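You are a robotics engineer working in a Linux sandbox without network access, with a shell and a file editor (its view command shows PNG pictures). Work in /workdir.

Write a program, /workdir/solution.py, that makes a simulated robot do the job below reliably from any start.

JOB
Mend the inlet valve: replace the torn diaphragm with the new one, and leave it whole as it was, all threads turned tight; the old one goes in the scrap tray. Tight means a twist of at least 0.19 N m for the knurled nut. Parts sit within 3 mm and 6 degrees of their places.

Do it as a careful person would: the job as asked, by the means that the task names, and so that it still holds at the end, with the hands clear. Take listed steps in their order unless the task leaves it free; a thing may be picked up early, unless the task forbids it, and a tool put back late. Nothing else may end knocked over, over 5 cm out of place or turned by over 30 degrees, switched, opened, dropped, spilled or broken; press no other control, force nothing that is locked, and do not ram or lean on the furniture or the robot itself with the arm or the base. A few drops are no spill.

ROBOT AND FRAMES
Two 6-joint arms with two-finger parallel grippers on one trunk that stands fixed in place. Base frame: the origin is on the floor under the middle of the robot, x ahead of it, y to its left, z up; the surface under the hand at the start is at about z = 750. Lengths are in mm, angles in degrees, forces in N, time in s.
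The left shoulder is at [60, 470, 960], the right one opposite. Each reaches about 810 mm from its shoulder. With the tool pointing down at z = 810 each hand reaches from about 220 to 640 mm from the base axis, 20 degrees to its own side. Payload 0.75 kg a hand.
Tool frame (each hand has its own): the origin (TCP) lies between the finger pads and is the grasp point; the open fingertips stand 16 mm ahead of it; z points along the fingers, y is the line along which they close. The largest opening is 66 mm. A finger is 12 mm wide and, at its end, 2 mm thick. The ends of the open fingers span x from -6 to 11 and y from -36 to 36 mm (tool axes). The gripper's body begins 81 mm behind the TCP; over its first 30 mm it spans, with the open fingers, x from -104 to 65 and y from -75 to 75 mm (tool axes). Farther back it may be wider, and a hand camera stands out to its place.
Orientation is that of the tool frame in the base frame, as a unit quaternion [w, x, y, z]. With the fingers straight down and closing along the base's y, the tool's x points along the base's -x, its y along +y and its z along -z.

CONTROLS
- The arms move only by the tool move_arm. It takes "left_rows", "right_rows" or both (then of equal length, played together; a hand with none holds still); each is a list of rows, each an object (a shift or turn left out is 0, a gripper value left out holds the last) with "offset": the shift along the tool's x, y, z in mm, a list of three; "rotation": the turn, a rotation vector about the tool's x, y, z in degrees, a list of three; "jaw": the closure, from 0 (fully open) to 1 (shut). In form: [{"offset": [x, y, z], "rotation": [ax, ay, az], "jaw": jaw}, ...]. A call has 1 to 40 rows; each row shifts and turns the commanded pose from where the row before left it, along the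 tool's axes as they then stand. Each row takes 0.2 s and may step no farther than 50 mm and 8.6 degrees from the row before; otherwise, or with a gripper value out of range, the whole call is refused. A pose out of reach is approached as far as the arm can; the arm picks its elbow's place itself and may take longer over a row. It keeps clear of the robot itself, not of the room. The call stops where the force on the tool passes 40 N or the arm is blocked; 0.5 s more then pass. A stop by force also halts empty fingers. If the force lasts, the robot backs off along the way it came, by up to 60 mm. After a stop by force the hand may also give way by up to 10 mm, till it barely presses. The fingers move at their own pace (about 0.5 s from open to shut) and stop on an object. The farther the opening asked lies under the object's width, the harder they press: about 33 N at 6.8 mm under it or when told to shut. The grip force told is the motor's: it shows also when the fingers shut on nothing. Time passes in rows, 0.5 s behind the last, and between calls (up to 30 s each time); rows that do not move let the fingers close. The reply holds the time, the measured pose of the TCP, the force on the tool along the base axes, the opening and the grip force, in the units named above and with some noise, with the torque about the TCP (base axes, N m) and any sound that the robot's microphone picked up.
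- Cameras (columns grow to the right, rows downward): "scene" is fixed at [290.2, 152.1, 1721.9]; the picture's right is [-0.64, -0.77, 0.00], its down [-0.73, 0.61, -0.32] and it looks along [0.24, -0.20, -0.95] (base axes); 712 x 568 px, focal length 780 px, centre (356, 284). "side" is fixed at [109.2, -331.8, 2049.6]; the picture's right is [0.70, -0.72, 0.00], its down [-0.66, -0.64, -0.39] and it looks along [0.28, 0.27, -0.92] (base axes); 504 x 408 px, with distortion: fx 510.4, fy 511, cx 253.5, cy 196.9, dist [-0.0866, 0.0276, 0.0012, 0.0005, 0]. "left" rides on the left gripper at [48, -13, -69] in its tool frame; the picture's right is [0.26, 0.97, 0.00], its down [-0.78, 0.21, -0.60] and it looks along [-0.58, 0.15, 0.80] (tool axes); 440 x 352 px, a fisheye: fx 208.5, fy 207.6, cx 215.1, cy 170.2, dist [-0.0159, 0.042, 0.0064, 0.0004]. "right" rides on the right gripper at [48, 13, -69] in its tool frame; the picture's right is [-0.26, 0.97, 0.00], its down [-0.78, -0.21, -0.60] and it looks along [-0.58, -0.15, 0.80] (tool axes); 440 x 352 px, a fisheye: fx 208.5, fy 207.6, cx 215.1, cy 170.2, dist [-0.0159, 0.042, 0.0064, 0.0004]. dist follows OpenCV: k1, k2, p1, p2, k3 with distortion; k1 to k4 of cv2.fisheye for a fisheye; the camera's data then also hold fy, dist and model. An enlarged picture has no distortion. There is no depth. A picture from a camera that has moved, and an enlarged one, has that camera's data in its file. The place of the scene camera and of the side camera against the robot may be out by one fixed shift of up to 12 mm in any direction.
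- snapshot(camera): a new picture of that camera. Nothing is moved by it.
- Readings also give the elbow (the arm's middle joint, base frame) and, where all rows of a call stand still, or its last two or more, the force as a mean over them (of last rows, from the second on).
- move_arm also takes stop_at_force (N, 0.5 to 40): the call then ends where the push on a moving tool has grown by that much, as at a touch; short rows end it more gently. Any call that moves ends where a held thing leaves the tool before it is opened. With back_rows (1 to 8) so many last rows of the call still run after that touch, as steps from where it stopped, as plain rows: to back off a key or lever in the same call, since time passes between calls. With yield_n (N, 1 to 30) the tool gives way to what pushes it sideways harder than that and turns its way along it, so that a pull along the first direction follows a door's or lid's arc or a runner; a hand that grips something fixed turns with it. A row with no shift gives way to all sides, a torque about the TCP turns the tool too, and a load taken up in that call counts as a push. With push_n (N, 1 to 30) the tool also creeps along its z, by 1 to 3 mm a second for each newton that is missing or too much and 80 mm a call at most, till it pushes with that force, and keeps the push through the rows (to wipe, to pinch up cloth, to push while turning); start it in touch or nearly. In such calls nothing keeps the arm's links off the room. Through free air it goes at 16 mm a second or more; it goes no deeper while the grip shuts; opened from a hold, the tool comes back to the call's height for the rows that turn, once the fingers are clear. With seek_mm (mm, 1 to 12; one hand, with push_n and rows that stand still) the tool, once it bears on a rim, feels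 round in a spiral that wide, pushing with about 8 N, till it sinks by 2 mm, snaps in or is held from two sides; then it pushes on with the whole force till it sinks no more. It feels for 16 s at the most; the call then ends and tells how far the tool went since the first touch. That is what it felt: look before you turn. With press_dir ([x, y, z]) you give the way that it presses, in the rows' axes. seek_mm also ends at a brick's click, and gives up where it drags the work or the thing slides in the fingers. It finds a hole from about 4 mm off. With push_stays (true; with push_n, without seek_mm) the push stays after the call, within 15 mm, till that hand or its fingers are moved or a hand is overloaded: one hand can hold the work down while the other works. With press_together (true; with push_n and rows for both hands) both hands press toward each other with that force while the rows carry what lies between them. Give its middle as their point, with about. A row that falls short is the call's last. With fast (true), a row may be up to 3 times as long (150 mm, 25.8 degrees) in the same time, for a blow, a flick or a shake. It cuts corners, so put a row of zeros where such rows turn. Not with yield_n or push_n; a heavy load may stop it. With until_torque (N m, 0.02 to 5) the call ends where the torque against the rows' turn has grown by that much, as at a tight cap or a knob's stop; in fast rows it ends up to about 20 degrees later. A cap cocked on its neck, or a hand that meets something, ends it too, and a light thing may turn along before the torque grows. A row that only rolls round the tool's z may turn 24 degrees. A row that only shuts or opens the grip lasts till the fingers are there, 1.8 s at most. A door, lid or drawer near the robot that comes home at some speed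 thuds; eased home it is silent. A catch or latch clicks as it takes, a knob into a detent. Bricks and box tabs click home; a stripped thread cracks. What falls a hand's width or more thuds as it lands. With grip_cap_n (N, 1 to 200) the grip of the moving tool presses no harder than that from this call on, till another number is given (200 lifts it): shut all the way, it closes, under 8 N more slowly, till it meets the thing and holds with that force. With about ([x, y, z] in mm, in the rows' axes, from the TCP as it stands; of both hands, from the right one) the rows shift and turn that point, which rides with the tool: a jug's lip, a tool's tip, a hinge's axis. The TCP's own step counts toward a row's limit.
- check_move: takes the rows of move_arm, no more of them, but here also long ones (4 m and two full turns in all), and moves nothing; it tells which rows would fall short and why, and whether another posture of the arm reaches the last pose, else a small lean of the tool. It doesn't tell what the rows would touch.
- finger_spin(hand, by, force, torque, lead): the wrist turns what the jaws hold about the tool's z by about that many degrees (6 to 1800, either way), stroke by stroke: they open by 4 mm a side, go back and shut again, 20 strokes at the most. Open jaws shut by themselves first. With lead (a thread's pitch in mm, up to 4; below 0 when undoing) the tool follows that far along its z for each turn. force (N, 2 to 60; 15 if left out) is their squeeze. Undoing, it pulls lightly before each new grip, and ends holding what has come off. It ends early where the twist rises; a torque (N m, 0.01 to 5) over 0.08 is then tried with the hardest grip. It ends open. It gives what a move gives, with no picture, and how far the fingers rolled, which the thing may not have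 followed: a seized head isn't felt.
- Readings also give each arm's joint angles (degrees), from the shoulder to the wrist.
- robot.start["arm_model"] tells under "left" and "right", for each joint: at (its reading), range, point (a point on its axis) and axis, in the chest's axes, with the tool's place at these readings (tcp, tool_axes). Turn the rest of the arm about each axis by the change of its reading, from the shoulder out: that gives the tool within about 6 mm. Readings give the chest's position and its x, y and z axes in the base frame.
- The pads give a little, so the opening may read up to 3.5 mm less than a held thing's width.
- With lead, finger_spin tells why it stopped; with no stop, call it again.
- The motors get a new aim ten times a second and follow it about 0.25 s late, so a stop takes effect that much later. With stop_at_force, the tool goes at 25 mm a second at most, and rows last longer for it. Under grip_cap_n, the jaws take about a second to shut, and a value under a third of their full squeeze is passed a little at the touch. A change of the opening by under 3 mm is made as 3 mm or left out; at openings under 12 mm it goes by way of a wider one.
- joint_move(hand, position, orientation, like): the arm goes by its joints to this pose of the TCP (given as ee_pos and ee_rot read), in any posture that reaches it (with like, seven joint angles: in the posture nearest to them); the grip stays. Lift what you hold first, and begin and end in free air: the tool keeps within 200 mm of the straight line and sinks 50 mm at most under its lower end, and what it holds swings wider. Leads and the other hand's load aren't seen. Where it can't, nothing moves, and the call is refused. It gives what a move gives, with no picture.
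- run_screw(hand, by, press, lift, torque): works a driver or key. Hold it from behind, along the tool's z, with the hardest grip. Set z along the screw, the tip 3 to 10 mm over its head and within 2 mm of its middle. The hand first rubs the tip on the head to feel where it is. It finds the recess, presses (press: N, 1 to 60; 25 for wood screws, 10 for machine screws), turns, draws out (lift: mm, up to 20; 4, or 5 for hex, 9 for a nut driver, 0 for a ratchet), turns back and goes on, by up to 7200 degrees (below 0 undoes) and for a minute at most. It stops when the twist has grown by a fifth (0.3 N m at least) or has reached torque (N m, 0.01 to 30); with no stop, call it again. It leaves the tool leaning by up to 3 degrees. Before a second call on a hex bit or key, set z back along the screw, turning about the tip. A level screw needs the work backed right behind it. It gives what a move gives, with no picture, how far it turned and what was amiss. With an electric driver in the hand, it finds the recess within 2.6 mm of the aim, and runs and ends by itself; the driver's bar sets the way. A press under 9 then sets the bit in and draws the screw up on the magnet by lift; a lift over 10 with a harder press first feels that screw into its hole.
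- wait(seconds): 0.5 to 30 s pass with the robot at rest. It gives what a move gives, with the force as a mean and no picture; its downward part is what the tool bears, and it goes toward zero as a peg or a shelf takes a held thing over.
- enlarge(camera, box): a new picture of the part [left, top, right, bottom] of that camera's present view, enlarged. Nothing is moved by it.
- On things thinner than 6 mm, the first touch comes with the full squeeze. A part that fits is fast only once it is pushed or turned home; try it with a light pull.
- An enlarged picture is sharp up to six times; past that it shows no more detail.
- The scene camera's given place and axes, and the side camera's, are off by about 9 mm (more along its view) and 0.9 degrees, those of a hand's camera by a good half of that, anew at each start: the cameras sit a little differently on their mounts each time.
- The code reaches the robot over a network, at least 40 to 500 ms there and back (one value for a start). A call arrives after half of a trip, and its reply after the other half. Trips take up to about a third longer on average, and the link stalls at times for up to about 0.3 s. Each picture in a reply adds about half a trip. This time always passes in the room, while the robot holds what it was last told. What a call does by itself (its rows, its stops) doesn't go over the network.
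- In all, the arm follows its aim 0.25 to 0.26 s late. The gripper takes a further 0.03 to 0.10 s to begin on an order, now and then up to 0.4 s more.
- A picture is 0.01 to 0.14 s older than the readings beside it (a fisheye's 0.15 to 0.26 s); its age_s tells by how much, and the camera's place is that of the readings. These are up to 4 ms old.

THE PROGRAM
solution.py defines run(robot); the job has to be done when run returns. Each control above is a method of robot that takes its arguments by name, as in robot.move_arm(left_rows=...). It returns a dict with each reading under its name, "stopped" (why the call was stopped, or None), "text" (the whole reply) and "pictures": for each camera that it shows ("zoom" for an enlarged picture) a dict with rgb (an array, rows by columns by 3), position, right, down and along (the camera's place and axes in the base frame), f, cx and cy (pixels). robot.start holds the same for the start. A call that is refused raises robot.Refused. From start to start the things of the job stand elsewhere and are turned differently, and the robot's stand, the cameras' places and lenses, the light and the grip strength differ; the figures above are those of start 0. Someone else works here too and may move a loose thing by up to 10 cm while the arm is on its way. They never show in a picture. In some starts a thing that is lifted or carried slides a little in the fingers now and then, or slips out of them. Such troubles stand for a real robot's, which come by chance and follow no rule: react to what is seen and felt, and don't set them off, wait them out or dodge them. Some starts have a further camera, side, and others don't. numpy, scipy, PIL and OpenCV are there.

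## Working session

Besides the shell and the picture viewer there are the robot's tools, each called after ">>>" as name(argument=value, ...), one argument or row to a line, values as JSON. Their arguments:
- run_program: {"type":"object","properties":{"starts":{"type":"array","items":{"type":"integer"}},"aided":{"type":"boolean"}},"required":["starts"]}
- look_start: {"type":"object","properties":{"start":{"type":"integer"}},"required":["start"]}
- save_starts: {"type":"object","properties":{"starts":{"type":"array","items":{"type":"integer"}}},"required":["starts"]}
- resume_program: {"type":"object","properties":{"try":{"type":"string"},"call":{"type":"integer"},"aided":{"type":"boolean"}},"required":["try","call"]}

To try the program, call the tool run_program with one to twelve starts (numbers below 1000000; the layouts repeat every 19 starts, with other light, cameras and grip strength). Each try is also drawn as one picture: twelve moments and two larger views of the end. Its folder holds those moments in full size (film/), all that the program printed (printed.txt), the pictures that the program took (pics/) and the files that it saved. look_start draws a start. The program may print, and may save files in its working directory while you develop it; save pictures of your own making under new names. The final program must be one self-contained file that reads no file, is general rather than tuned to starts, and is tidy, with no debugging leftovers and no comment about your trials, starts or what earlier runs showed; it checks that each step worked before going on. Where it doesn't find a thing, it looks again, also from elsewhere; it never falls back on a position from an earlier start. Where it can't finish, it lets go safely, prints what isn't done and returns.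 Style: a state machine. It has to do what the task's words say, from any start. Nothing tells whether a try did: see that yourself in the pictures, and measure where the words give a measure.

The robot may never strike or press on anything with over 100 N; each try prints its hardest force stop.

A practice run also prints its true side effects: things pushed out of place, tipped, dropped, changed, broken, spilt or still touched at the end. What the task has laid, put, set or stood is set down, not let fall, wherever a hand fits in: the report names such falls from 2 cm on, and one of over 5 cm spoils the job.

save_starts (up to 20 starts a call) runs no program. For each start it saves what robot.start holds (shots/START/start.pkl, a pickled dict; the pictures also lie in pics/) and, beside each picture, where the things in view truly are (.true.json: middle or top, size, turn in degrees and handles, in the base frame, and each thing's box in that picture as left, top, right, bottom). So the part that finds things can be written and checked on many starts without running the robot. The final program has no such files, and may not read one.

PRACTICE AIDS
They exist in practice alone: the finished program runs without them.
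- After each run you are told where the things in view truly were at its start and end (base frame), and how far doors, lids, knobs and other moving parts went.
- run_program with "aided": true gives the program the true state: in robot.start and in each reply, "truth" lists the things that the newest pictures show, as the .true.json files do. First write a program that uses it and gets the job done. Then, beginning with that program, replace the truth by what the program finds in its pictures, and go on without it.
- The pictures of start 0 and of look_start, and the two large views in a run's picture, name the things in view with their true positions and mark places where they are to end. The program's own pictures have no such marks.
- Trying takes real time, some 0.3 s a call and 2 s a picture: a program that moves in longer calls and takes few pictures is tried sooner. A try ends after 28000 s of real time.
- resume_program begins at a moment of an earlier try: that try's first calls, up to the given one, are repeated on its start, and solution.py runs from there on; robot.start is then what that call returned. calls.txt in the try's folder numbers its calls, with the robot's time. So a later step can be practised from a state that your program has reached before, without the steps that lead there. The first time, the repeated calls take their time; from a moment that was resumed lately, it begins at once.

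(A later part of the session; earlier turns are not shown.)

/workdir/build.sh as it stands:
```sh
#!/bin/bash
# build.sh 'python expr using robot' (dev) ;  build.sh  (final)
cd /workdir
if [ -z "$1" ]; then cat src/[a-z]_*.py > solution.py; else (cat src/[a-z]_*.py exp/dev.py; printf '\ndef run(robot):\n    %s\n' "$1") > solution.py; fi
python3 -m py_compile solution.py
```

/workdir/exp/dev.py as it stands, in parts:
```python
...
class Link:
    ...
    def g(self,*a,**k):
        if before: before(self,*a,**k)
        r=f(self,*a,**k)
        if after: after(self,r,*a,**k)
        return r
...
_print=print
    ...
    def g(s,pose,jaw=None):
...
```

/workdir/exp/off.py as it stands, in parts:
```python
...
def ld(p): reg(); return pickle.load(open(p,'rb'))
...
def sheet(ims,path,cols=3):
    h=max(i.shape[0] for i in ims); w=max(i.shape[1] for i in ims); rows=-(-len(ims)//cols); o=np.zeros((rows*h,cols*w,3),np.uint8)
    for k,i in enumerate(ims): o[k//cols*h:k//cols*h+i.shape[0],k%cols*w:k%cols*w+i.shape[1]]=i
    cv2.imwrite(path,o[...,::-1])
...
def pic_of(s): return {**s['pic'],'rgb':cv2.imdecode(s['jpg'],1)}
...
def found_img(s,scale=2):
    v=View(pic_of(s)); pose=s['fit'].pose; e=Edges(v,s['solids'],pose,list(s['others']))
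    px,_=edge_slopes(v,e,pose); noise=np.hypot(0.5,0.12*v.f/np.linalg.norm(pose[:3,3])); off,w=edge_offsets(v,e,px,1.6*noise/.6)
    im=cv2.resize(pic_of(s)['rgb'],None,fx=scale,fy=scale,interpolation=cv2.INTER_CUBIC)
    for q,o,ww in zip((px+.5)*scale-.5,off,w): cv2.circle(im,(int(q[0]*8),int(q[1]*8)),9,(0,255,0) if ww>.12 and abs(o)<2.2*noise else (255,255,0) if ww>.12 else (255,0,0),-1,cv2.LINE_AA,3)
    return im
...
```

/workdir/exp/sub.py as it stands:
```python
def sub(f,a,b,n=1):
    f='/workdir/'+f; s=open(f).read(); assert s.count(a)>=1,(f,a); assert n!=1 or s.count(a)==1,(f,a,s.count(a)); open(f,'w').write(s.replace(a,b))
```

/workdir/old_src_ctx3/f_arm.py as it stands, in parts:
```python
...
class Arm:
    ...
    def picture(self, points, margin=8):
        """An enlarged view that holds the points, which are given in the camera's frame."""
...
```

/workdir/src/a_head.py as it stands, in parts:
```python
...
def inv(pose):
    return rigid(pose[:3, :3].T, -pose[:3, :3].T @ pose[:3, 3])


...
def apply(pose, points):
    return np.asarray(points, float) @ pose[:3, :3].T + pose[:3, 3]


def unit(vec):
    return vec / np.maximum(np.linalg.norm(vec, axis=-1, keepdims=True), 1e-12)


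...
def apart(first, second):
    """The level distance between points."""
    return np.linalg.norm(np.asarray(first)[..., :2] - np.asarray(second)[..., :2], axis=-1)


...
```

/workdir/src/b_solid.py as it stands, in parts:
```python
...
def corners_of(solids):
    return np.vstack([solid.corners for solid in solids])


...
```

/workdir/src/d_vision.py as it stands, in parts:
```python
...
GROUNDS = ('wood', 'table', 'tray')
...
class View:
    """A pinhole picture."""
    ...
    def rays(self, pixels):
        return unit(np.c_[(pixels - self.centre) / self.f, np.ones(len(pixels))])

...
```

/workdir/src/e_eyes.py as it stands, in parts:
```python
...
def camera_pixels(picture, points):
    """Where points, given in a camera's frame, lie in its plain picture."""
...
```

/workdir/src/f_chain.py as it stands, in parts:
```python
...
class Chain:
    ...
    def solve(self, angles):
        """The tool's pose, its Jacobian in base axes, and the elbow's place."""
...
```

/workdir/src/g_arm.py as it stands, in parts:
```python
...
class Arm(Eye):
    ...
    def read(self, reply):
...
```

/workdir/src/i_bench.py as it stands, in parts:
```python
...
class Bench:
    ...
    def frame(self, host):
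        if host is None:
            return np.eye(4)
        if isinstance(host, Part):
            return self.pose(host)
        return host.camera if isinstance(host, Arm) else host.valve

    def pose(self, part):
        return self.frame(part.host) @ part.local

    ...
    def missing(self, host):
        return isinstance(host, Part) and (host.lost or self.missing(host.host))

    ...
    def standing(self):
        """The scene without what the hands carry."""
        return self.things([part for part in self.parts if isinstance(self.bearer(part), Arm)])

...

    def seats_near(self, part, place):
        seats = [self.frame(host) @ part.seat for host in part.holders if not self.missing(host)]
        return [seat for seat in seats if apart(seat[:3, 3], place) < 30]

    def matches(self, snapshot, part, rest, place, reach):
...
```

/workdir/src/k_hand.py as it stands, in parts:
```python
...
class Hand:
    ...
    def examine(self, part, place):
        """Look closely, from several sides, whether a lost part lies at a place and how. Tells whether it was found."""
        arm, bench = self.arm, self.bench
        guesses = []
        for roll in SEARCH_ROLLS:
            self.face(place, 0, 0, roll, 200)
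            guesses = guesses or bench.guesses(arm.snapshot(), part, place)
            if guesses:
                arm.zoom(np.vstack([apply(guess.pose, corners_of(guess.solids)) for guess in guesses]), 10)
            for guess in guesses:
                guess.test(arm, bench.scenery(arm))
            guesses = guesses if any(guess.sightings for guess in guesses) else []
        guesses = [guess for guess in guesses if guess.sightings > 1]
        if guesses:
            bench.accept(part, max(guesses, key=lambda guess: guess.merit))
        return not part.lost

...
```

```bash
cd /workdir && cat > /tmp/a.py <<'E'
exec(open('/workdir/exp/sub.py').read())
sub('src/i_bench.py','''    def seats_near(self, part, place):
        seats = [self.frame(host) @ part.seat for host in part.holders if not self.missing(host)]
        return [seat for seat in seats if apart(seat[:3, 3], place) < 30]
''','''    def seats_near(self, part, place, reach=30):
        seats = [self.frame(host) @ part.seat for host in part.holders if not self.missing(host)]
        return [seat for seat in seats if apart(seat[:3, 3], place) < reach]

    def has_room(self, part, pose):
        """Whether a part can have a pose: in the guides of a seat, or else without sticking in anything."""
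        corners = apply(pose, corners_of(part.solids))
        gaps = [solid.gaps(apply(inv(at), corners)).min() for solids, at in self.standing() for solid in solids if solid.stuff not in GROUNDS]
        return bool(self.seats_near(part, pose[:3, 3], 8)) or min(gaps) > -4.5
''')
sub('src/k_hand.py',"guesses = [guess for guess in guesses if guess.sightings > 1]","guesses = [guess for guess in guesses if guess.sightings > 1 and guess.merit > 30 and bench.has_room(part, guess.pose)]")
E
python3 /tmp/a.py; ./build.sh "drive(begin(robot))"; (python3 -W ignore exp/mock.py 3 | tail -12); grep -h -B1 "FOUND" runs/044*/trace.txt | cut -c1-80 | head
```

```text
The valve is mended, and the torn diaphragm lies in the scrap tray. @754
twists [0.35, 0.35]
mock 3 t 1114 calls 754
 456   exam#0 110/0.78/L179; 106/0.88/L3; -56/0.62/L61; -86/0.51/L118
 456 FOUND knurled nut [ 399. -334.  776.] lean 179 yaw 179 on None
--
 492   exam#1 317/0.88/L92; 313/0.92/L88; -83/0.37/L0; -97/0.35/L180
 492 FOUND knurled nut [ 402. -350.  775.] lean 92 yaw -162 on None
--
 525   exam#2 262/0.81/L0; 162/0.67/L179; -13/0.48/L70; -56/0.56/L60
 525 FOUND knurled nut [ 403. -353.  760.] lean 0 yaw 4 on None
--
 570   exam#3 214/0.92/L179; -212/0.47/L2; -229/0.37/L0; -263/0.39/L0
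```

>>> run_program(
  starts=[105,109,112,113,114,115,116,117,118,119,120,121],
  aided=true,
)

```text
start 105: the program ran to its end; ended at 1448 s after 973 calls; force stops 0; side effects: none; picture: runs/046_start105/film.png
truly, at the start (base frame, mm): inlet valve body middle [438.0, -17.0, 816.0], turned -96.0 degrees; new diaphragm middle [453.0, -206.0, 770.0], turned 138.0 degrees; valve bonnet middle [438.0, -17.0, 832.0], turned -96.0 degrees; spacer ring middle [438.0, -17.0, 819.0], turned -96.0 degrees; solenoid coil middle [427.0, -16.0, 839.0], turned -96.0 degrees; yoke plate middle [438.0, -17.0, 857.0], turned -96.0 degrees; coil plug middle [404.0, -13.0, 842.0], turned -96.0 degrees; knurled nut middle [442.0, 21.0, 869.0], turned -96.0 degrees; knurled nut middle [434.0, -55.0, 869.0], turned -96.0 degrees; inlet scrap top [417.0, 146.0, 763.0], turned -92.0 degrees; scrap tray middle [417.0, 146.0, 770.0], turned -92.0 degrees; inlet valve parts board middle [471.0, -71.0, 754.0], turned -92.0 degrees
truly, at the end (base frame, mm): inlet valve body middle [435.0, -19.0, 816.0], turned -97.0 degrees; new diaphragm middle [435.0, -19.0, 800.0], turned -153.0 degrees; valve bonnet middle [435.0, -19.0, 832.0], turned -97.0 degrees; spacer ring middle [436.0, -19.0, 819.0], turned -97.0 degrees; solenoid coil middle [424.0, -17.0, 839.0], turned -97.0 degrees; yoke plate middle [435.0, -19.0, 857.0], turned -97.0 degrees; coil plug middle [401.0, -14.0, 842.0], turned -97.0 degrees; knurled nut middle [439.0, 19.0, 869.0], turned 148.0 degrees; knurled nut middle [430.0, -57.0, 869.0], turned 153.0 degrees; torn diaphragm middle [419.0, 145.0, 774.0], turned -61.0 degrees; inlet scrap top [417.0, 145.0, 763.0], turned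 -92.0 degrees; teal napkin middle [620.0, -505.0, 769.0], its own corners [[691.0, -513.0, 752.0], [665.0, -587.0, 751.0], [624.0, -536.0, 799.0], [642.0, -422.0, 751.0]], 26% lying open; scrap tray middle [417.0, 145.0, 770.0], turned -92.0 degrees; green shorts middle [702.0, 479.0, 781.0], its own corners (two of the hem, then the upper outer ends) [[742.0, 525.0, 751.0], [636.0, 506.0, 751.0], [624.0, 494.0, 784.0], [699.0, 584.0, 752.0]], the middle of its top edge [622.0, 444.0, 807.0], 22% lying open
run_nuts_down: the valve is not where it was @679
The valve is mended, and the torn diaphragm lies in the scrap tray. @973
twists [0.37, 0.25]

start 109: the program ran to its end; ended at 1399 s after 961 calls; force stops 0; side effects: none; picture: runs/046_start109/film.png
truly, at the start (base frame, mm): inlet valve body middle [501.0, -84.0, 816.0], turned -128.0 degrees; new diaphragm middle [466.0, -266.0, 770.0], turned -45.0 degrees; valve bonnet middle [501.0, -84.0, 832.0], turned -128.0 degrees; spacer ring middle [501.0, -84.0, 819.0], turned -128.0 degrees; solenoid coil middle [492.0, -77.0, 839.0], turned -128.0 degrees; yoke plate middle [501.0, -84.0, 857.0], turned -128.0 degrees; coil plug middle [474.0, -63.0, 842.0], turned -128.0 degrees; knurled nut middle [525.0, -54.0, 869.0], turned -128.0 degrees; knurled nut middle [478.0, -114.0, 869.0], turned -128.0 degrees; inlet scrap top [452.0, 174.0, 763.0], turned -90.0 degrees; scrap tray middle [452.0, 174.0, 770.0], turned -90.0 degrees; inlet valve parts board middle [511.0, -41.0, 754.0], turned -90.0 degrees
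truly, at the end (base frame, mm): inlet valve body middle [499.0, -86.0, 816.0], turned -128.0 degrees; new diaphragm middle [500.0, -86.0, 800.0], turned -9.0 degrees; valve bonnet middle [500.0, -86.0, 832.0], turned -128.0 degrees; spacer ring middle [500.0, -85.0, 819.0], turned -128.0 degrees; solenoid coil middle [491.0, -79.0, 839.0], turned -128.0 degrees; yoke plate middle [500.0, -86.0, 857.0], turned -128.0 degrees; coil plug middle [472.0, -65.0, 842.0], turned -128.0 degrees; knurled nut middle [522.0, -56.0, 869.0], turned 108.0 degrees; knurled nut middle [476.0, -116.0, 869.0], turned 110.0 degrees; inlet scrap top [451.0, 172.0, 763.0], turned -90.0 degrees; scrap tray middle [451.0, 172.0, 770.0], turned -90.0 degrees; teal napkin middle [619.0, -506.0, 769.0], its own corners [[691.0, -514.0, 752.0], [665.0, -587.0, 751.0], [624.0, -536.0, 799.0], [642.0, -422.0, 751.0]], 26% lying open; green shorts middle [702.0, 478.0, 781.0], its own corners (two of the hem, then the upper outer ends) [[743.0, 525.0, 751.0], [636.0, 505.0, 751.0], [624.0, 494.0, 784.0], [699.0, 584.0, 752.0]], the middle of its top edge [622.0, 444.0, 807.0], 22% lying open
The valve is mended, and the torn diaphragm lies in the scrap tray. @961
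twists [0.37, 0.39]

start 112: the program ran to its end; ended at 1309 s after 996 calls; force stops 0; side effects: none; picture: runs/046_start112/film.png
truly, at the start (base frame, mm): inlet valve body middle [536.0, -127.0, 816.0], turned -114.0 degrees; new diaphragm middle [512.0, -299.0, 770.0], turned 35.0 degrees; valve bonnet middle [536.0, -127.0, 832.0], turned -114.0 degrees; spacer ring middle [536.0, -127.0, 819.0], turned -114.0 degrees; solenoid coil middle [526.0, -122.0, 839.0], turned -114.0 degrees; yoke plate middle [536.0, -127.0, 857.0], turned -114.0 degrees; coil plug middle [504.0, -113.0, 842.0], turned -114.0 degrees; knurled nut middle [552.0, -92.0, 869.0], turned -114.0 degrees; knurled nut middle [521.0, -162.0, 869.0], turned -114.0 degrees; inlet scrap top [453.0, 51.0, 763.0], turned -12.0 degrees; scrap tray middle [453.0, 51.0, 770.0], turned -12.0 degrees; inlet valve parts board middle [510.0, -80.0, 754.0], turned -90.0 degrees
truly, at the end (base frame, mm): inlet valve body middle [534.0, -126.0, 816.0], turned -115.0 degrees; new diaphragm middle [534.0, -126.0, 800.0], turned 92.0 degrees; valve bonnet middle [534.0, -126.0, 832.0], turned -115.0 degrees; spacer ring middle [534.0, -127.0, 819.0], turned -114.0 degrees; solenoid coil middle [524.0, -122.0, 839.0], turned -114.0 degrees; yoke plate middle [534.0, -126.0, 857.0], turned -115.0 degrees; coil plug middle [502.0, -112.0, 842.0], turned -114.0 degrees; knurled nut middle [549.0, -91.0, 869.0], turned -78.0 degrees; knurled nut middle [518.0, -160.0, 869.0], turned 103.0 degrees; torn diaphragm middle [454.0, 49.0, 774.0], turned -106.0 degrees; inlet scrap top [453.0, 51.0, 763.0], turned -12.0 degrees; teal napkin middle [619.0, -556.0, 769.0], its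 own corners [[691.0, -564.0, 752.0], [665.0, -637.0, 751.0], [624.0, -586.0, 799.0], [642.0, -472.0, 751.0]], 26% lying open; green shorts middle [702.0, 428.0, 781.0], its own corners (two of the hem, then the upper outer ends) [[743.0, 475.0, 751.0], [636.0, 455.0, 751.0], [624.0, 444.0, 784.0], [699.0, 534.0, 752.0]], the middle of its top edge [622.0, 394.0, 807.0], 22% lying open
take_off_nuts: something has slipped out of the right hand @239
The valve is mended, and the torn diaphragm lies in the scrap tray. @996
twists [0.37, 0.31]

start 113: the program ran to its end; ended at 1540 s after 935 calls; force stops 0; side effects: none; picture: runs/046_start113/film.png
truly, at the start (base frame, mm): inlet valve body middle [462.0, -31.0, 816.0], turned -72.0 degrees; new diaphragm middle [461.0, -263.0, 770.0], turned -175.0 degrees; valve bonnet middle [462.0, -31.0, 832.0], turned -72.0 degrees; spacer ring middle [462.0, -31.0, 819.0], turned -72.0 degrees; solenoid coil middle [451.0, -34.0, 839.0], turned -72.0 degrees; yoke plate middle [462.0, -31.0, 857.0], turned -72.0 degrees; coil plug middle [428.0, -41.0, 842.0], turned -72.0 degrees; knurled nut middle [450.0, 6.0, 869.0], turned -72.0 degrees; knurled nut middle [473.0, -67.0, 869.0], turned -72.0 degrees; inlet scrap top [401.0, 191.0, 763.0], turned -90.0 degrees; scrap tray middle [401.0, 191.0, 770.0], turned -90.0 degrees; inlet valve parts board middle [461.0, -24.0, 754.0], turned -90.0 degrees; inlet valve leaflet middle [768.0, -116.0, 883.0], turned -84.0 degrees
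truly, at the end (base frame, mm): inlet valve body middle [459.0, -31.0, 816.0], turned -74.0 degrees; new diaphragm middle [459.0, -31.0, 800.0], turned -85.0 degrees; valve bonnet middle [458.0, -31.0, 832.0], turned -74.0 degrees; spacer ring middle [458.0, -32.0, 819.0], turned -74.0 degrees; solenoid coil middle [447.0, -35.0, 839.0], turned -74.0 degrees; yoke plate middle [459.0, -32.0, 857.0], turned -74.0 degrees; coil plug middle [424.0, -41.0, 842.0], turned -74.0 degrees; knurled nut middle [448.0, 5.0, 869.0], turned 180.0 degrees; knurled nut middle [470.0, -68.0, 869.0], turned 135.0 degrees; torn diaphragm middle [399.0, 190.0, 774.0], turned -121.0 degrees; inlet scrap top [401.0, 190.0, 763.0], turned -90.0 degrees; scrap tray middle [401.0, 190.0, 770.0], turned -90.0 degrees; teal napkin middle [620.0, -505.0, 769.0], its own corners [[691.0, -513.0, 752.0], [665.0, -587.0, 751.0], [624.0, -536.0, 799.0], [642.0, -422.0, 751.0]], 26% lying open; green shorts middle [702.0, 479.0, 781.0], its own corners (two of the hem, then the upper outer ends) [[742.0, 525.0, 751.0], [636.0, 506.0, 751.0], [624.0, 494.0, 784.0], [699.0, 584.0, 752.0]], the middle of its top edge [622.0, 444.0, 807.0], 22% lying open
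The valve is mended, and the torn diaphragm lies in the scrap tray. @935
twists [0.42, 0.33]

start 114: the program ran to its end; ended at 3605 s after 2057 calls; force stops 0; side effects: none; picture: runs/046_start114/film.png
truly, at the start (base frame, mm): inlet valve body middle [527.0, -127.0, 816.0], turned -110.0 degrees; new diaphragm middle [475.0, -358.0, 770.0], turned -3.0 degrees; valve bonnet middle [527.0, -127.0, 832.0], turned -110.0 degrees; solenoid coil middle [516.0, -123.0, 839.0], turned -110.0 degrees; yoke plate middle [527.0, -127.0, 857.0], turned -110.0 degrees; coil plug middle [494.0, -114.0, 842.0], turned -110.0 degrees; knurled nut middle [540.0, -91.0, 869.0], turned -110.0 degrees; knurled nut middle [514.0, -162.0, 869.0], turned -110.0 degrees; inlet scrap top [448.0, 134.0, 763.0], turned -89.0 degrees; scrap tray middle [448.0, 134.0, 770.0], turned -89.0 degrees; inlet valve parts board middle [510.0, -80.0, 754.0], turned -89.0 degrees
truly, at the end (base frame, mm): inlet valve body middle [526.0, -129.0, 816.0], turned -112.0 degrees; new diaphragm middle [525.0, -130.0, 800.0], turned 53.0 degrees; valve bonnet middle [525.0, -129.0, 832.0], turned -112.0 degrees; spacer ring middle [525.0, -129.0, 819.0], turned -112.0 degrees; solenoid coil middle [514.0, -125.0, 839.0], turned -111.0 degrees; yoke plate middle [525.0, -129.0, 857.0], turned -112.0 degrees; coil plug middle [492.0, -116.0, 842.0], turned -111.0 degrees; knurled nut middle [540.0, -94.0, 869.0], turned 136.0 degrees; knurled nut middle [512.0, -165.0, 869.0], turned 134.0 degrees; torn diaphragm middle [200.0, -38.0, 761.0], turned -123.0 degrees; inlet scrap top [447.0, 134.0, 763.0], turned -89.0 degrees; teal napkin middle [619.0, -556.0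, 769.0], its own corners [[691.0, -564.0, 752.0], [665.0, -637.0, 751.0], [624.0, -586.0, 799.0], [642.0, -472.0, 751.0]], 26% lying open; scrap tray middle [447.0, 134.0, 770.0], turned -89.0 degrees; green shorts middle [702.0, 428.0, 781.0], its own corners (two of the hem, then the upper outer ends) [[743.0, 475.0, 751.0], [636.0, 455.0, 751.0], [624.0, 444.0, 784.0], [699.0, 534.0, 752.0]], the middle of its top edge [622.0, 394.0, 807.0], 22% lying open
scrap_old: the torn diaphragm is not where it was @862
The torn diaphragm shows nowhere; it will be felt for where it came from. @1027
scrap_old: the torn diaphragm is not where it was @1032
The torn diaphragm shows nowhere; it will be felt for where it came from. @1198
scrap_old: the torn diaphragm is not where it was @1203
The torn diaphragm shows nowhere; it will be felt for where it came from. @1369
scrap_old: the torn diaphragm is not where it was @1374
The torn diaphragm shows nowhere; it will be felt for where it came from. @1536
scrap_old: the torn diaphragm is not where it was @1541
The torn diaphragm shows nowhere; it will be felt for where it came from. @1678
scrap_old: the torn diaphragm is not where it was @1683
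The torn diaphragm shows nowhere; it will be felt for where it came from. @1837
scrap_old: the torn diaphragm is not where it was @1842
The torn diaphragm shows nowhere; it will be felt for where it came from. @2008
scrap_old: the torn diaphragm is not where it was @2013
Not done: scrap_old is given up. @2013
Not done: the torn diaphragm is not in the scrap tray. @2057
twists [0.35, 0.26]

start 115: the program ran to its end; ended at 1322 s after 826 calls; force stops 0; side effects: none; picture: runs/046_start115/film.png
truly, at the start (base frame, mm): inlet valve body middle [471.0, -135.0, 816.0], turned -67.0 degrees; new diaphragm middle [463.0, -333.0, 770.0], turned -37.0 degrees; valve bonnet middle [471.0, -135.0, 832.0], turned -67.0 degrees; spacer ring middle [471.0, -135.0, 819.0], turned -67.0 degrees; solenoid coil middle [460.0, -139.0, 839.0], turned -67.0 degrees; yoke plate middle [471.0, -135.0, 857.0], turned -67.0 degrees; coil plug middle [439.0, -149.0, 842.0], turned -67.0 degrees; knurled nut middle [456.0, -100.0, 869.0], turned -67.0 degrees; knurled nut middle [486.0, -170.0, 869.0], turned -67.0 degrees; inlet scrap top [417.0, 141.0, 763.0], turned -86.0 degrees; scrap tray middle [417.0, 141.0, 770.0], turned -86.0 degrees; inlet valve parts board middle [491.0, -70.0, 754.0], turned -86.0 degrees; teal napkin middle [619.0, -506.0, 769.0], its own corners [[691.0, -514.0, 752.0], [665.0, -587.0, 751.0], [624.0, -536.0, 799.0], [642.0, -422.0, 751.0]], 26% lying open
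truly, at the end (base frame, mm): inlet valve body middle [466.0, -136.0, 816.0], turned -65.0 degrees; new diaphragm middle [466.0, -136.0, 800.0], turned -116.0 degrees; valve bonnet middle [466.0, -135.0, 832.0], turned -65.0 degrees; spacer ring middle [466.0, -135.0, 819.0], turned -65.0 degrees; solenoid coil middle [456.0, -140.0, 839.0], turned -65.0 degrees; yoke plate middle [466.0, -135.0, 857.0], turned -65.0 degrees; coil plug middle [435.0, -150.0, 842.0], turned -65.0 degrees; knurled nut middle [450.0, -101.0, 869.0], turned 172.0 degrees; knurled nut middle [482.0, -170.0, 869.0], turned 172.0 degrees; torn diaphragm middle [417.0, 142.0, 774.0], turned 63.0 degrees; inlet scrap top [417.0, 141.0, 763.0], turned -86.0 degrees; teal napkin middle [619.0, -506.0, 769.0], its own corners [[691.0, -514.0, 752.0], [665.0, -587.0, 751.0], [624.0, -536.0, 799.0], [642.0, -422.0, 751.0]], 26% lying open; scrap tray middle [417.0, 141.0, 770.0], turned -86.0 degrees; green shorts middle [702.0, 478.0, 781.0], its own corners (two of the hem, then the upper outer ends) [[743.0, 525.0, 751.0], [636.0, 505.0, 751.0], [624.0, 494.0, 784.0], [699.0, 584.0, 752.0]], the middle of its top edge [622.0, 444.0, 807.0], 22% lying open
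The valve is mended, and the torn diaphragm lies in the scrap tray. @826
twists [0.36, 0.36]

start 116: the program ran to its end; ended at 1609 s after 994 calls; force stops 2, the hardest at 40 N; side effects: none; picture: runs/046_start116/film.png
truly, at the start (base frame, mm): inlet valve body middle [471.0, -48.0, 816.0], turned -44.0 degrees; new diaphragm middle [473.0, -227.0, 770.0], turned 163.0 degrees; valve bonnet middle [471.0, -48.0, 832.0], turned -44.0 degrees; spacer ring middle [471.0, -48.0, 819.0], turned -44.0 degrees; solenoid coil middle [463.0, -57.0, 839.0], turned -44.0 degrees; yoke plate middle [471.0, -48.0, 857.0], turned -44.0 degrees; coil plug middle [447.0, -73.0, 842.0], turned -44.0 degrees; knurled nut middle [444.0, -22.0, 869.0], turned -44.0 degrees; knurled nut middle [499.0, -75.0, 869.0], turned -44.0 degrees; inlet scrap top [410.0, 187.0, 763.0], turned -88.0 degrees; scrap tray middle [410.0, 187.0, 770.0], turned -88.0 degrees; inlet valve parts board middle [476.0, -27.0, 754.0], turned -88.0 degrees
truly, at the end (base frame, mm): inlet valve body middle [463.0, -60.0, 816.0], turned -44.0 degrees; new diaphragm middle [463.0, -60.0, 800.0], turned 105.0 degrees; valve bonnet middle [463.0, -59.0, 832.0], turned -44.0 degrees; spacer ring middle [463.0, -58.0, 819.0], turned -44.0 degrees; solenoid coil middle [455.0, -67.0, 839.0], turned -44.0 degrees; yoke plate middle [463.0, -59.0, 857.0], turned -44.0 degrees; coil plug middle [439.0, -84.0, 842.0], turned -44.0 degrees; knurled nut middle [435.0, -34.0, 869.0], turned -139.0 degrees; knurled nut middle [490.0, -86.0, 869.0], turned 75.0 degrees; inlet scrap top [410.0, 187.0, 763.0], turned -88.0 degrees; scrap tray middle [410.0, 187.0, 770.0], turned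 -88.0 degrees; teal napkin middle [619.0, -506.0, 769.0], its own corners [[691.0, -514.0, 752.0], [665.0, -587.0, 751.0], [624.0, -536.0, 799.0], [642.0, -422.0, 751.0]], 26% lying open; green shorts middle [702.0, 478.0, 781.0], its own corners (two of the hem, then the upper outer ends) [[743.0, 525.0, 751.0], [636.0, 505.0, 751.0], [624.0, 494.0, 784.0], [699.0, 584.0, 752.0]], the middle of its top edge [622.0, 444.0, 807.0], 22% lying open
The valve is mended, and the torn diaphragm lies in the scrap tray. @994
twists [0.35, 0.38]

start 117: the program ran to its end; ended at 1426 s after 866 calls; force stops 0; side effects: none; picture: runs/046_start117/film.png
truly, at the start (base frame, mm): inlet valve body middle [486.0, -199.0, 816.0], turned -98.0 degrees; new diaphragm middle [536.0, -370.0, 770.0], turned 50.0 degrees; valve bonnet middle [486.0, -199.0, 832.0], turned -98.0 degrees; spacer ring middle [486.0, -199.0, 819.0], turned -98.0 degrees; solenoid coil middle [475.0, -197.0, 839.0], turned -98.0 degrees; yoke plate middle [486.0, -199.0, 857.0], turned -98.0 degrees; coil plug middle [451.0, -194.0, 842.0], turned -98.0 degrees; knurled nut middle [491.0, -161.0, 869.0], turned -98.0 degrees; knurled nut middle [481.0, -236.0, 869.0], turned -98.0 degrees; inlet scrap top [443.0, 84.0, 763.0], turned -87.0 degrees; scrap tray middle [443.0, 84.0, 770.0], turned -87.0 degrees; inlet valve parts board middle [514.0, -128.0, 754.0], turned -87.0 degrees
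truly, at the end (base frame, mm): inlet valve body middle [480.0, -196.0, 816.0], turned -94.0 degrees; new diaphragm middle [481.0, -196.0, 800.0], turned 122.0 degrees; valve bonnet middle [480.0, -196.0, 832.0], turned -94.0 degrees; spacer ring middle [480.0, -195.0, 819.0], turned -94.0 degrees; solenoid coil middle [469.0, -195.0, 839.0], turned -94.0 degrees; yoke plate middle [480.0, -195.0, 857.0], turned -94.0 degrees; coil plug middle [445.0, -193.0, 842.0], turned -94.0 degrees; knurled nut middle [483.0, -158.0, 869.0], turned 169.0 degrees; knurled nut middle [478.0, -234.0, 869.0], turned 144.0 degrees; torn diaphragm middle [444.0, 83.0, 774.0], turned -117.0 degrees; inlet scrap top [443.0, 84.0, 763.0], turned -87.0 degrees; teal napkin middle [670.0, -555.0, 769.0], its own corners [[741.0, -563.0, 752.0], [715.0, -637.0, 751.0], [674.0, -586.0, 799.0], [692.0, -472.0, 751.0]], 26% lying open; inlet valve parts board middle [515.0, -128.0, 754.0], turned -87.0 degrees; scrap tray middle [443.0, 84.0, 770.0], turned -87.0 degrees
The valve is mended, and the torn diaphragm lies in the scrap tray. @866
twists [0.39, 0.4]

start 118: the program ran to its end; ended at 1350 s after 905 calls; force stops 0; side effects: none; picture: runs/046_start118/film.png
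truly, at the start (base frame, mm): inlet valve body middle [428.0, -96.0, 816.0], turned -89.0 degrees; new diaphragm middle [411.0, -233.0, 770.0], turned -100.0 degrees; valve bonnet middle [428.0, -96.0, 832.0], turned -89.0 degrees; spacer ring middle [428.0, -96.0, 819.0], turned -89.0 degrees; solenoid coil middle [416.0, -96.0, 839.0], turned -89.0 degrees; yoke plate middle [428.0, -96.0, 857.0], turned -89.0 degrees; coil plug middle [393.0, -97.0, 842.0], turned -89.0 degrees; knurled nut middle [427.0, -58.0, 869.0], turned -89.0 degrees; knurled nut middle [429.0, -134.0, 869.0], turned -89.0 degrees; inlet scrap top [435.0, 186.0, 763.0], turned -100.0 degrees; scrap tray middle [435.0, 186.0, 770.0], turned -100.0 degrees; inlet valve parts board middle [456.0, -36.0, 754.0], turned -100.0 degrees
truly, at the end (base frame, mm): inlet valve body middle [423.0, -96.0, 816.0], turned -87.0 degrees; new diaphragm middle [423.0, -95.0, 800.0], turned 8.0 degrees; valve bonnet middle [422.0, -95.0, 832.0], turned -87.0 degrees; spacer ring middle [423.0, -95.0, 819.0], turned -87.0 degrees; solenoid coil middle [411.0, -95.0, 839.0], turned -87.0 degrees; yoke plate middle [422.0, -95.0, 857.0], turned -87.0 degrees; coil plug middle [388.0, -97.0, 842.0], turned -87.0 degrees; knurled nut middle [420.0, -58.0, 869.0], turned -171.0 degrees; knurled nut middle [425.0, -134.0, 869.0], turned 158.0 degrees; torn diaphragm middle [435.0, 185.0, 774.0], turned -68.0 degrees; inlet scrap top [435.0, 186.0, 763.0], turned -100.0 degrees; scrap tray middle [435.0, 186.0, 770.0], turned -100.0 degrees; teal napkin middle [619.0, -506.0, 769.0], its own corners [[691.0, -514.0, 752.0], [665.0, -587.0, 751.0], [624.0, -536.0, 799.0], [642.0, -422.0, 751.0]], 26% lying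 open; green shorts middle [702.0, 478.0, 781.0], its own corners (two of the hem, then the upper outer ends) [[743.0, 525.0, 751.0], [636.0, 505.0, 751.0], [624.0, 494.0, 784.0], [699.0, 584.0, 752.0]], the middle of its top edge [622.0, 444.0, 807.0], 22% lying open
build_up: something has slipped out of the right hand @483
The valve is mended, and the torn diaphragm lies in the scrap tray. @905
twists [0.37, 0.31]

start 119: the program ran to its end; ended at 1294 s after 892 calls; force stops 0; side effects: none; picture: runs/046_start119/film.png
truly, at the start (base frame, mm): inlet valve body middle [448.0, -82.0, 816.0], turned -87.0 degrees; new diaphragm middle [418.0, -215.0, 770.0], turned -129.0 degrees; valve bonnet middle [448.0, -82.0, 832.0], turned -87.0 degrees; spacer ring middle [448.0, -82.0, 819.0], turned -87.0 degrees; solenoid coil middle [437.0, -83.0, 839.0], turned -87.0 degrees; yoke plate middle [448.0, -82.0, 857.0], turned -87.0 degrees; coil plug middle [413.0, -84.0, 842.0], turned -87.0 degrees; knurled nut middle [446.0, -44.0, 869.0], turned -87.0 degrees; knurled nut middle [450.0, -120.0, 869.0], turned -87.0 degrees; inlet scrap top [435.0, 162.0, 763.0], turned -97.0 degrees; scrap tray middle [435.0, 162.0, 770.0], turned -97.0 degrees; inlet valve parts board middle [470.0, -58.0, 754.0], turned -97.0 degrees
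truly, at the end (base frame, mm): inlet valve body middle [428.0, -85.0, 816.0], turned -79.0 degrees; new diaphragm middle [428.0, -84.0, 800.0], turned -16.0 degrees; valve bonnet middle [427.0, -84.0, 832.0], turned -79.0 degrees; spacer ring middle [427.0, -84.0, 819.0], turned -79.0 degrees; solenoid coil middle [416.0, -87.0, 839.0], turned -79.0 degrees; yoke plate middle [428.0, -84.0, 857.0], turned -79.0 degrees; coil plug middle [393.0, -91.0, 842.0], turned -79.0 degrees; knurled nut middle [421.0, -47.0, 869.0], turned 179.0 degrees; knurled nut middle [435.0, -122.0, 869.0], turned 155.0 degrees; inlet scrap top [435.0, 162.0, 763.0], turned -97.0 degrees; scrap tray middle [435.0, 162.0, 770.0], turned -97.0 degrees; teal napkin middle [620.0, -505.0, 769.0], its own corners [[691.0, -513.0, 752.0], [665.0, -587.0, 751.0], [624.0, -536.0, 799.0], [642.0, -422.0, 751.0]], 26% lying open; green shorts middle [702.0, 479.0, 781.0], its own corners (two of the hem, then the upper outer ends) [[742.0, 525.0, 751.0], [636.0, 506.0, 751.0], [624.0, 494.0, 784.0], [699.0, 584.0, 752.0]], the middle of its top edge [622.0, 444.0, 807.0], 22% lying open
The valve is mended, and the torn diaphragm lies in the scrap tray. @892
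twists [0.36, 0.34]

start 120: the program ran to its end; ended at 1269 s after 873 calls; force stops 0; side effects: none; picture: runs/046_start120/film.png
truly, at the start (base frame, mm): inlet valve body middle [491.0, -140.0, 816.0], turned -83.0 degrees; new diaphragm middle [421.0, -267.0, 770.0], turned -145.0 degrees; valve bonnet middle [491.0, -140.0, 832.0], turned -83.0 degrees; spacer ring middle [491.0, -140.0, 819.0], turned -83.0 degrees; solenoid coil middle [480.0, -141.0, 839.0], turned -83.0 degrees; yoke plate middle [491.0, -140.0, 857.0], turned -83.0 degrees; coil plug middle [456.0, -144.0, 842.0], turned -83.0 degrees; knurled nut middle [486.0, -102.0, 869.0], turned -83.0 degrees; knurled nut middle [496.0, -178.0, 869.0], turned -83.0 degrees; inlet scrap top [463.0, 113.0, 763.0], turned -96.0 degrees; scrap tray middle [463.0, 113.0, 770.0], turned -96.0 degrees; inlet valve parts board middle [498.0, -107.0, 754.0], turned -96.0 degrees
truly, at the end (base frame, mm): inlet valve body middle [482.0, -139.0, 816.0], turned -80.0 degrees; new diaphragm middle [482.0, -139.0, 800.0], turned 1.0 degrees; valve bonnet middle [481.0, -139.0, 832.0], turned -80.0 degrees; spacer ring middle [481.0, -140.0, 819.0], turned -79.0 degrees; solenoid coil middle [470.0, -141.0, 839.0], turned -81.0 degrees; yoke plate middle [482.0, -139.0, 857.0], turned -79.0 degrees; coil plug middle [447.0, -145.0, 842.0], turned -81.0 degrees; knurled nut middle [475.0, -102.0, 869.0], turned -179.0 degrees; knurled nut middle [489.0, -177.0, 869.0], turned 136.0 degrees; torn diaphragm middle [461.0, 114.0, 774.0], turned -97.0 degrees; inlet scrap top [463.0, 113.0, 763.0], turned -96.0 degrees; teal napkin middle [620.0, -555.0, 769.0], its own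 corners [[691.0, -563.0, 752.0], [665.0, -637.0, 751.0], [624.0, -586.0, 799.0], [642.0, -472.0, 751.0]], 26% lying open; scrap tray middle [463.0, 113.0, 770.0], turned -96.0 degrees; inlet valve parts board middle [498.0, -108.0, 754.0], turned -96.0 degrees; green shorts middle [702.0, 429.0, 781.0], its own corners (two of the hem, then the upper outer ends) [[742.0, 475.0, 751.0], [636.0, 456.0, 751.0], [624.0, 444.0, 784.0], [699.0, 534.0, 752.0]], the middle of its top edge [622.0, 394.0, 807.0], 22% lying open
The valve is mended, and the torn diaphragm lies in the scrap tray. @873
twists [0.33, 0.36]

start 121: the program ran to its end; ended at 1246 s after 918 calls; force stops 0; side effects: none; picture: runs/046_start121/film.png
truly, at the start (base frame, mm): inlet valve body middle [457.0, 55.0, 816.0], turned -91.0 degrees; new diaphragm middle [411.0, -187.0, 770.0], turned 10.0 degrees; valve bonnet middle [457.0, 55.0, 832.0], turned -91.0 degrees; spacer ring middle [457.0, 55.0, 819.0], turned -91.0 degrees; solenoid coil middle [446.0, 56.0, 839.0], turned -91.0 degrees; yoke plate middle [457.0, 55.0, 857.0], turned -91.0 degrees; coil plug middle [422.0, 56.0, 842.0], turned -91.0 degrees; knurled nut middle [458.0, 93.0, 869.0], turned -91.0 degrees; knurled nut middle [457.0, 17.0, 869.0], turned -91.0 degrees; inlet scrap top [423.0, 244.0, 763.0], turned -93.0 degrees; scrap tray middle [423.0, 244.0, 770.0], turned -93.0 degrees; inlet valve parts board middle [470.0, 25.0, 754.0], turned -93.0 degrees
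truly, at the end (base frame, mm): inlet valve body middle [454.0, 57.0, 816.0], turned -90.0 degrees; new diaphragm middle [455.0, 57.0, 800.0], turned -3.0 degrees; valve bonnet middle [454.0, 57.0, 832.0], turned -89.0 degrees; spacer ring middle [454.0, 57.0, 819.0], turned -89.0 degrees; solenoid coil middle [443.0, 57.0, 839.0], turned -89.0 degrees; yoke plate middle [455.0, 57.0, 857.0], turned -90.0 degrees; coil plug middle [420.0, 57.0, 842.0], turned -89.0 degrees; knurled nut middle [454.0, 95.0, 869.0], turned 179.0 degrees; knurled nut middle [454.0, 19.0, 869.0], turned 153.0 degrees; inlet scrap top [423.0, 244.0, 763.0], turned -93.0 degrees; scrap tray middle [423.0, 244.0, 770.0], turned -93.0 degrees; teal napkin middle [620.0, -455.0, 769.0], its own corners [[691.0, -463.0, 752.0], [665.0, -537.0, 751.0], [624.0, -486.0, 799.0], [642.0, -372.0, 751.0]], 26% lying open; green shorts middle [702.0, 529.0, 781.0], its own corners (two of the hem, then the upper outer ends) [[742.0, 575.0, 751.0], [636.0, 556.0, 751.0], [624.0, 544.0, 784.0], [699.0, 634.0, 752.0]], the middle of its top edge [622.0, 494.0, 807.0], 22% lying open
The valve is mended, and the torn diaphragm lies in the scrap tray. @918
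twists [0.36, 0.44]
```

```bash
cd /workdir; grep -n "torn" runs/046_start114/trace.txt | head -24 | cut -c1-110; grep "exam#" runs/046_start114/trace.txt | sed -n 7,24p | cut -c1-90
```

```text
78: 150   spot torn diaphragm [280. -40. 750.]
286: 441 PICK right torn diaphragm t 708
291: 453   see#94 r torn diaphragm@hand 0.34 n107 [-0.2  0.9 -0.5 -0.1  1.2 -0. ]
292: 453   see#95 r torn diaphragm@hand 0.35 n106 [-2.  -0.  -2.3 -0.9  3.8  0. ]
293: 453   spot torn diaphragm [280. -40. 750.]
294: 453 SET_DOWN right torn diaphragm t 727
295: 458   see#96 r torn diaphragm@hand 0.34 n119 [ 0.8 -1.2 -1.2 -0.2  1.   0.1]
296: 458   see#97 r torn diaphragm@hand 0.33 n115 [-0.2 -0.9 -3.  -0.1  0.3  0. ]
300: 465   see#98 r torn diaphragm 0.82 n332 [ 0.8 -0.1 -0.5  0.1 -0.5  0. ]
558: 855 PICK left torn diaphragm t 1287
559: 859   see#175 l torn diaphragm 0.85 n325 [ 2.1  1.4  0.4 -0.2  0.5  0. ]
560: 861   see#176 l torn diaphragm 0.01 n6 [ 2.3  2.1  1.2 -0.2  0.2  0. ]
561: 862   see#177 l torn diaphragm 0.00 n0 [ 8.4 26.5  0.7 -1.3  0.4 -0. ]
562: 862 PRINT scrap_old: the torn diaphragm is not where it was
566: 881 EXAMINE right torn diaphragm t 1330
570: 891 EXAMINE right torn diaphragm t 1349
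574: 905 EXAMINE left torn diaphragm t 1378
578: 919 EXAMINE right torn diaphragm t 1406
582: 931 EXAMINE right torn diaphragm t 1425
586: 965 EXAMINE right torn diaphragm t 1482
590: 977 EXAMINE right torn diaphragm t 1502
594: 989 EXAMINE right torn diaphragm t 1524
598:1003 EXAMINE left torn diaphragm t 1580
602:1015 EXAMINE left torn diaphragm t 1600
 885   exam#2 51/0.57/L1; -20/0.45/L119; -64/0.33/L119; -72/0.29/L119
 888   exam#2 73/0.53/L1; -120/0.21/L119; -165/0.13/L119; -182/0.20/L119
 891   exam#2 -10/0.38/L1; -215/0.35/L119; -225/0.18/L119; -292/0.16/L119
 895   exam#3 -79/0.11/L119; -81/0.09/L119; -86/0.08/L119; -175/0.11/L0
 899   exam#4 -51/0.08/L119; -79/0.12/L119; -102/0.03/L119; -115/0.09/L0
 903   exam#5 -90/0.06/L119; -103/0.03/L119; -107/0.02/L119; -174/0.06/L0
 909   exam#6 -55/0.34/L119; -67/0.29/L119; -78/0.28/L119; -87/0.20/L119
 913   exam#7 -70/0.23/L119; -78/0.21/L119; -79/0.21/L119; -79/0.20/L119
 917   exam#8 -38/0.33/L119; -59/0.26/L119; -64/0.22/L119; -67/0.19/L119
 923   exam#9 -57/0.19/L119; -59/0.00/L119; -97/0.03/L119; -187/0.03/L0
 927   exam#10 -82/0.13/L119; -84/0.14/L119; -85/0.14/L119; -183/0.08/L0
 931   exam#11 -57/0.00/L119; -66/0.00/L119; -79/0.14/L119; -171/0.04/L0
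 935   exam#12 -49/0.41/L0; -62/0.30/L119; -62/0.32/L119; -69/0.28/L119
 939   exam#13 -17/0.42/L0; -20/0.39/L119; -25/0.35/L119; -51/0.21/L119
 943   exam#14 -48/0.00/L119; -64/0.11/L119; -72/0.12/L119; -119/0.21/L0
 969   exam#15 0/0.00/L119; 0/0.00/L119; 0/0.00/L0; 0/0.00/L119
 973   exam#16 0/0.00/L119; 0/0.00/L119; 0/0.00/L119; 0/0.00/L0
 977   exam#17 0/0.00/L119; 0/0.00/L119; 0/0.00/L119; 0/0.00/L0
```

```bash
cd /workdir && cat > /tmp/b.py <<'E'
exec(open('/workdir/exp/off.py').read())
X=ld('/workdir/runs/046_start114/exams.pkl')
e=X[2]; g=max(e['guesses'],key=lambda g:g['merit'])
sheet([cv2.resize(found_img({**v,'solids':g['solids'],'fit':f},1),None,fx=.8,fy=.8,interpolation=cv2.INTER_AREA) for v,f in zip(e['views'],g['fits'])]+[e['snap'].picture['rgb'][:,44:396]],'/tmp/o.png',4)
E
python3 -W ignore /tmp/b.py
```

```text
(no output)
```

View /tmp/o.png

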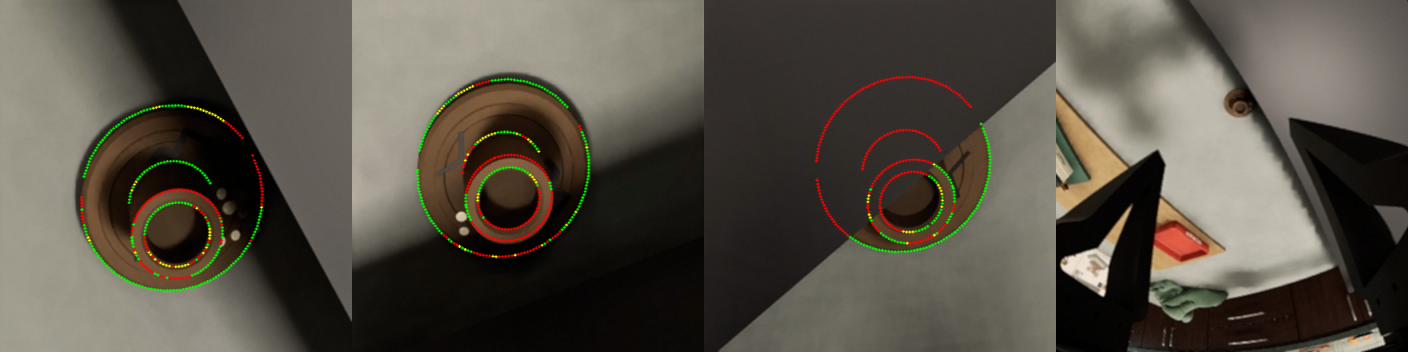

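```bash
cd /workdir && cat > /tmp/b.py <<'E'
exec(open('/workdir/exp/off.py').read())
X=ld('/workdir/runs/046_start114/exams.pkl')
e=X[2]
planes=[]
for v,px in((e['views'][0],np.array([[178,0],[352,320]])/.8),(e['views'][2],np.array([[0,352],[352,62]])/.8)):
    r=View(pic_of(v)).rays(px)@v['cam'][:3,:3].T; n=unit(np.cross(*r)); planes.append((n,n@v['cam'][:3,3])); _print(v['cam'][:3,3],n)
_print(np.linalg.solve([planes[0][0],planes[1][0],[0,1,0]],[planes[0][1],planes[1][1],-38]),unit(np.cross(planes[0][0],planes[1][0])))
sheet([cv2.imread('/workdir/start0/pics/000_scene.png')[...,::-1],cv2.imread('/workdir/start0/pics/000_side.png')[...,::-1]],'/tmp/o.png',2)
E
python3 -W ignore /tmp/b.py; ls runs/046_start114/film | head -20
```

```text
[ 180.6  -112.95  997.84] [ 1.   -0.01  0.04]
[132.64   8.2  994.39] [ 0.95 -0.03  0.32]
[187.24 -38.   828.37] [-0.01 -1.   -0.09]
00_0s.png
01_82s.png
02_195s.png
03_308s.png
04_593s.png
05_904s.png
06_1234s.png
07_1693s.png
08_2350s.png
09_2747s.png
10_3210s.png
11_3605s.png
```

View /tmp/o.png

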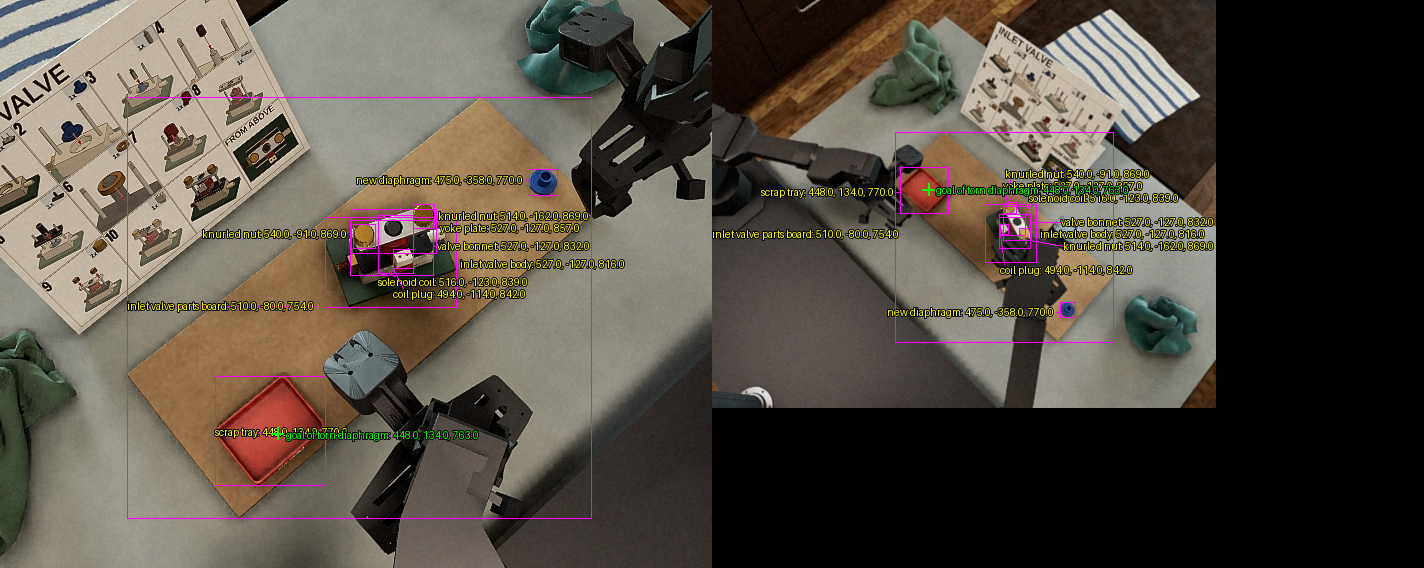

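```bash
cd /workdir && cat > /tmp/b.py <<'E'
exec(open('/workdir/exp/off.py').read())
ims=[]
for r,ks in(('046_start114',(0,2)),('046_start121',(3,4))):
    sn=ld(sorted(glob.glob(f'/workdir/runs/{r}/overview*.pkl'))[0])
    for k in ks:
        s=sn[k]; im=np.uint8(255*(s.picture['rgb']/255)**.5); im=cv2.resize(im,None,fx=1.5,fy=1.5,interpolation=cv2.INTER_CUBIC)
        for z,c in((833,(255,0,255)),(750,(0,255,0))):
            for q in camera_pixels(s.picture,apply(inv(s.camera),[[190,y,z] for y in range(-600,601,50)])): cv2.circle(im,tuple(int(v) for v in (q+.5)*1.5),1,c,-1)
        ims.append(im[:300])
sheet(ims,'/tmp/o.png',2)
E
python3 -W ignore /tmp/b.py
```

```text
(no output)
```

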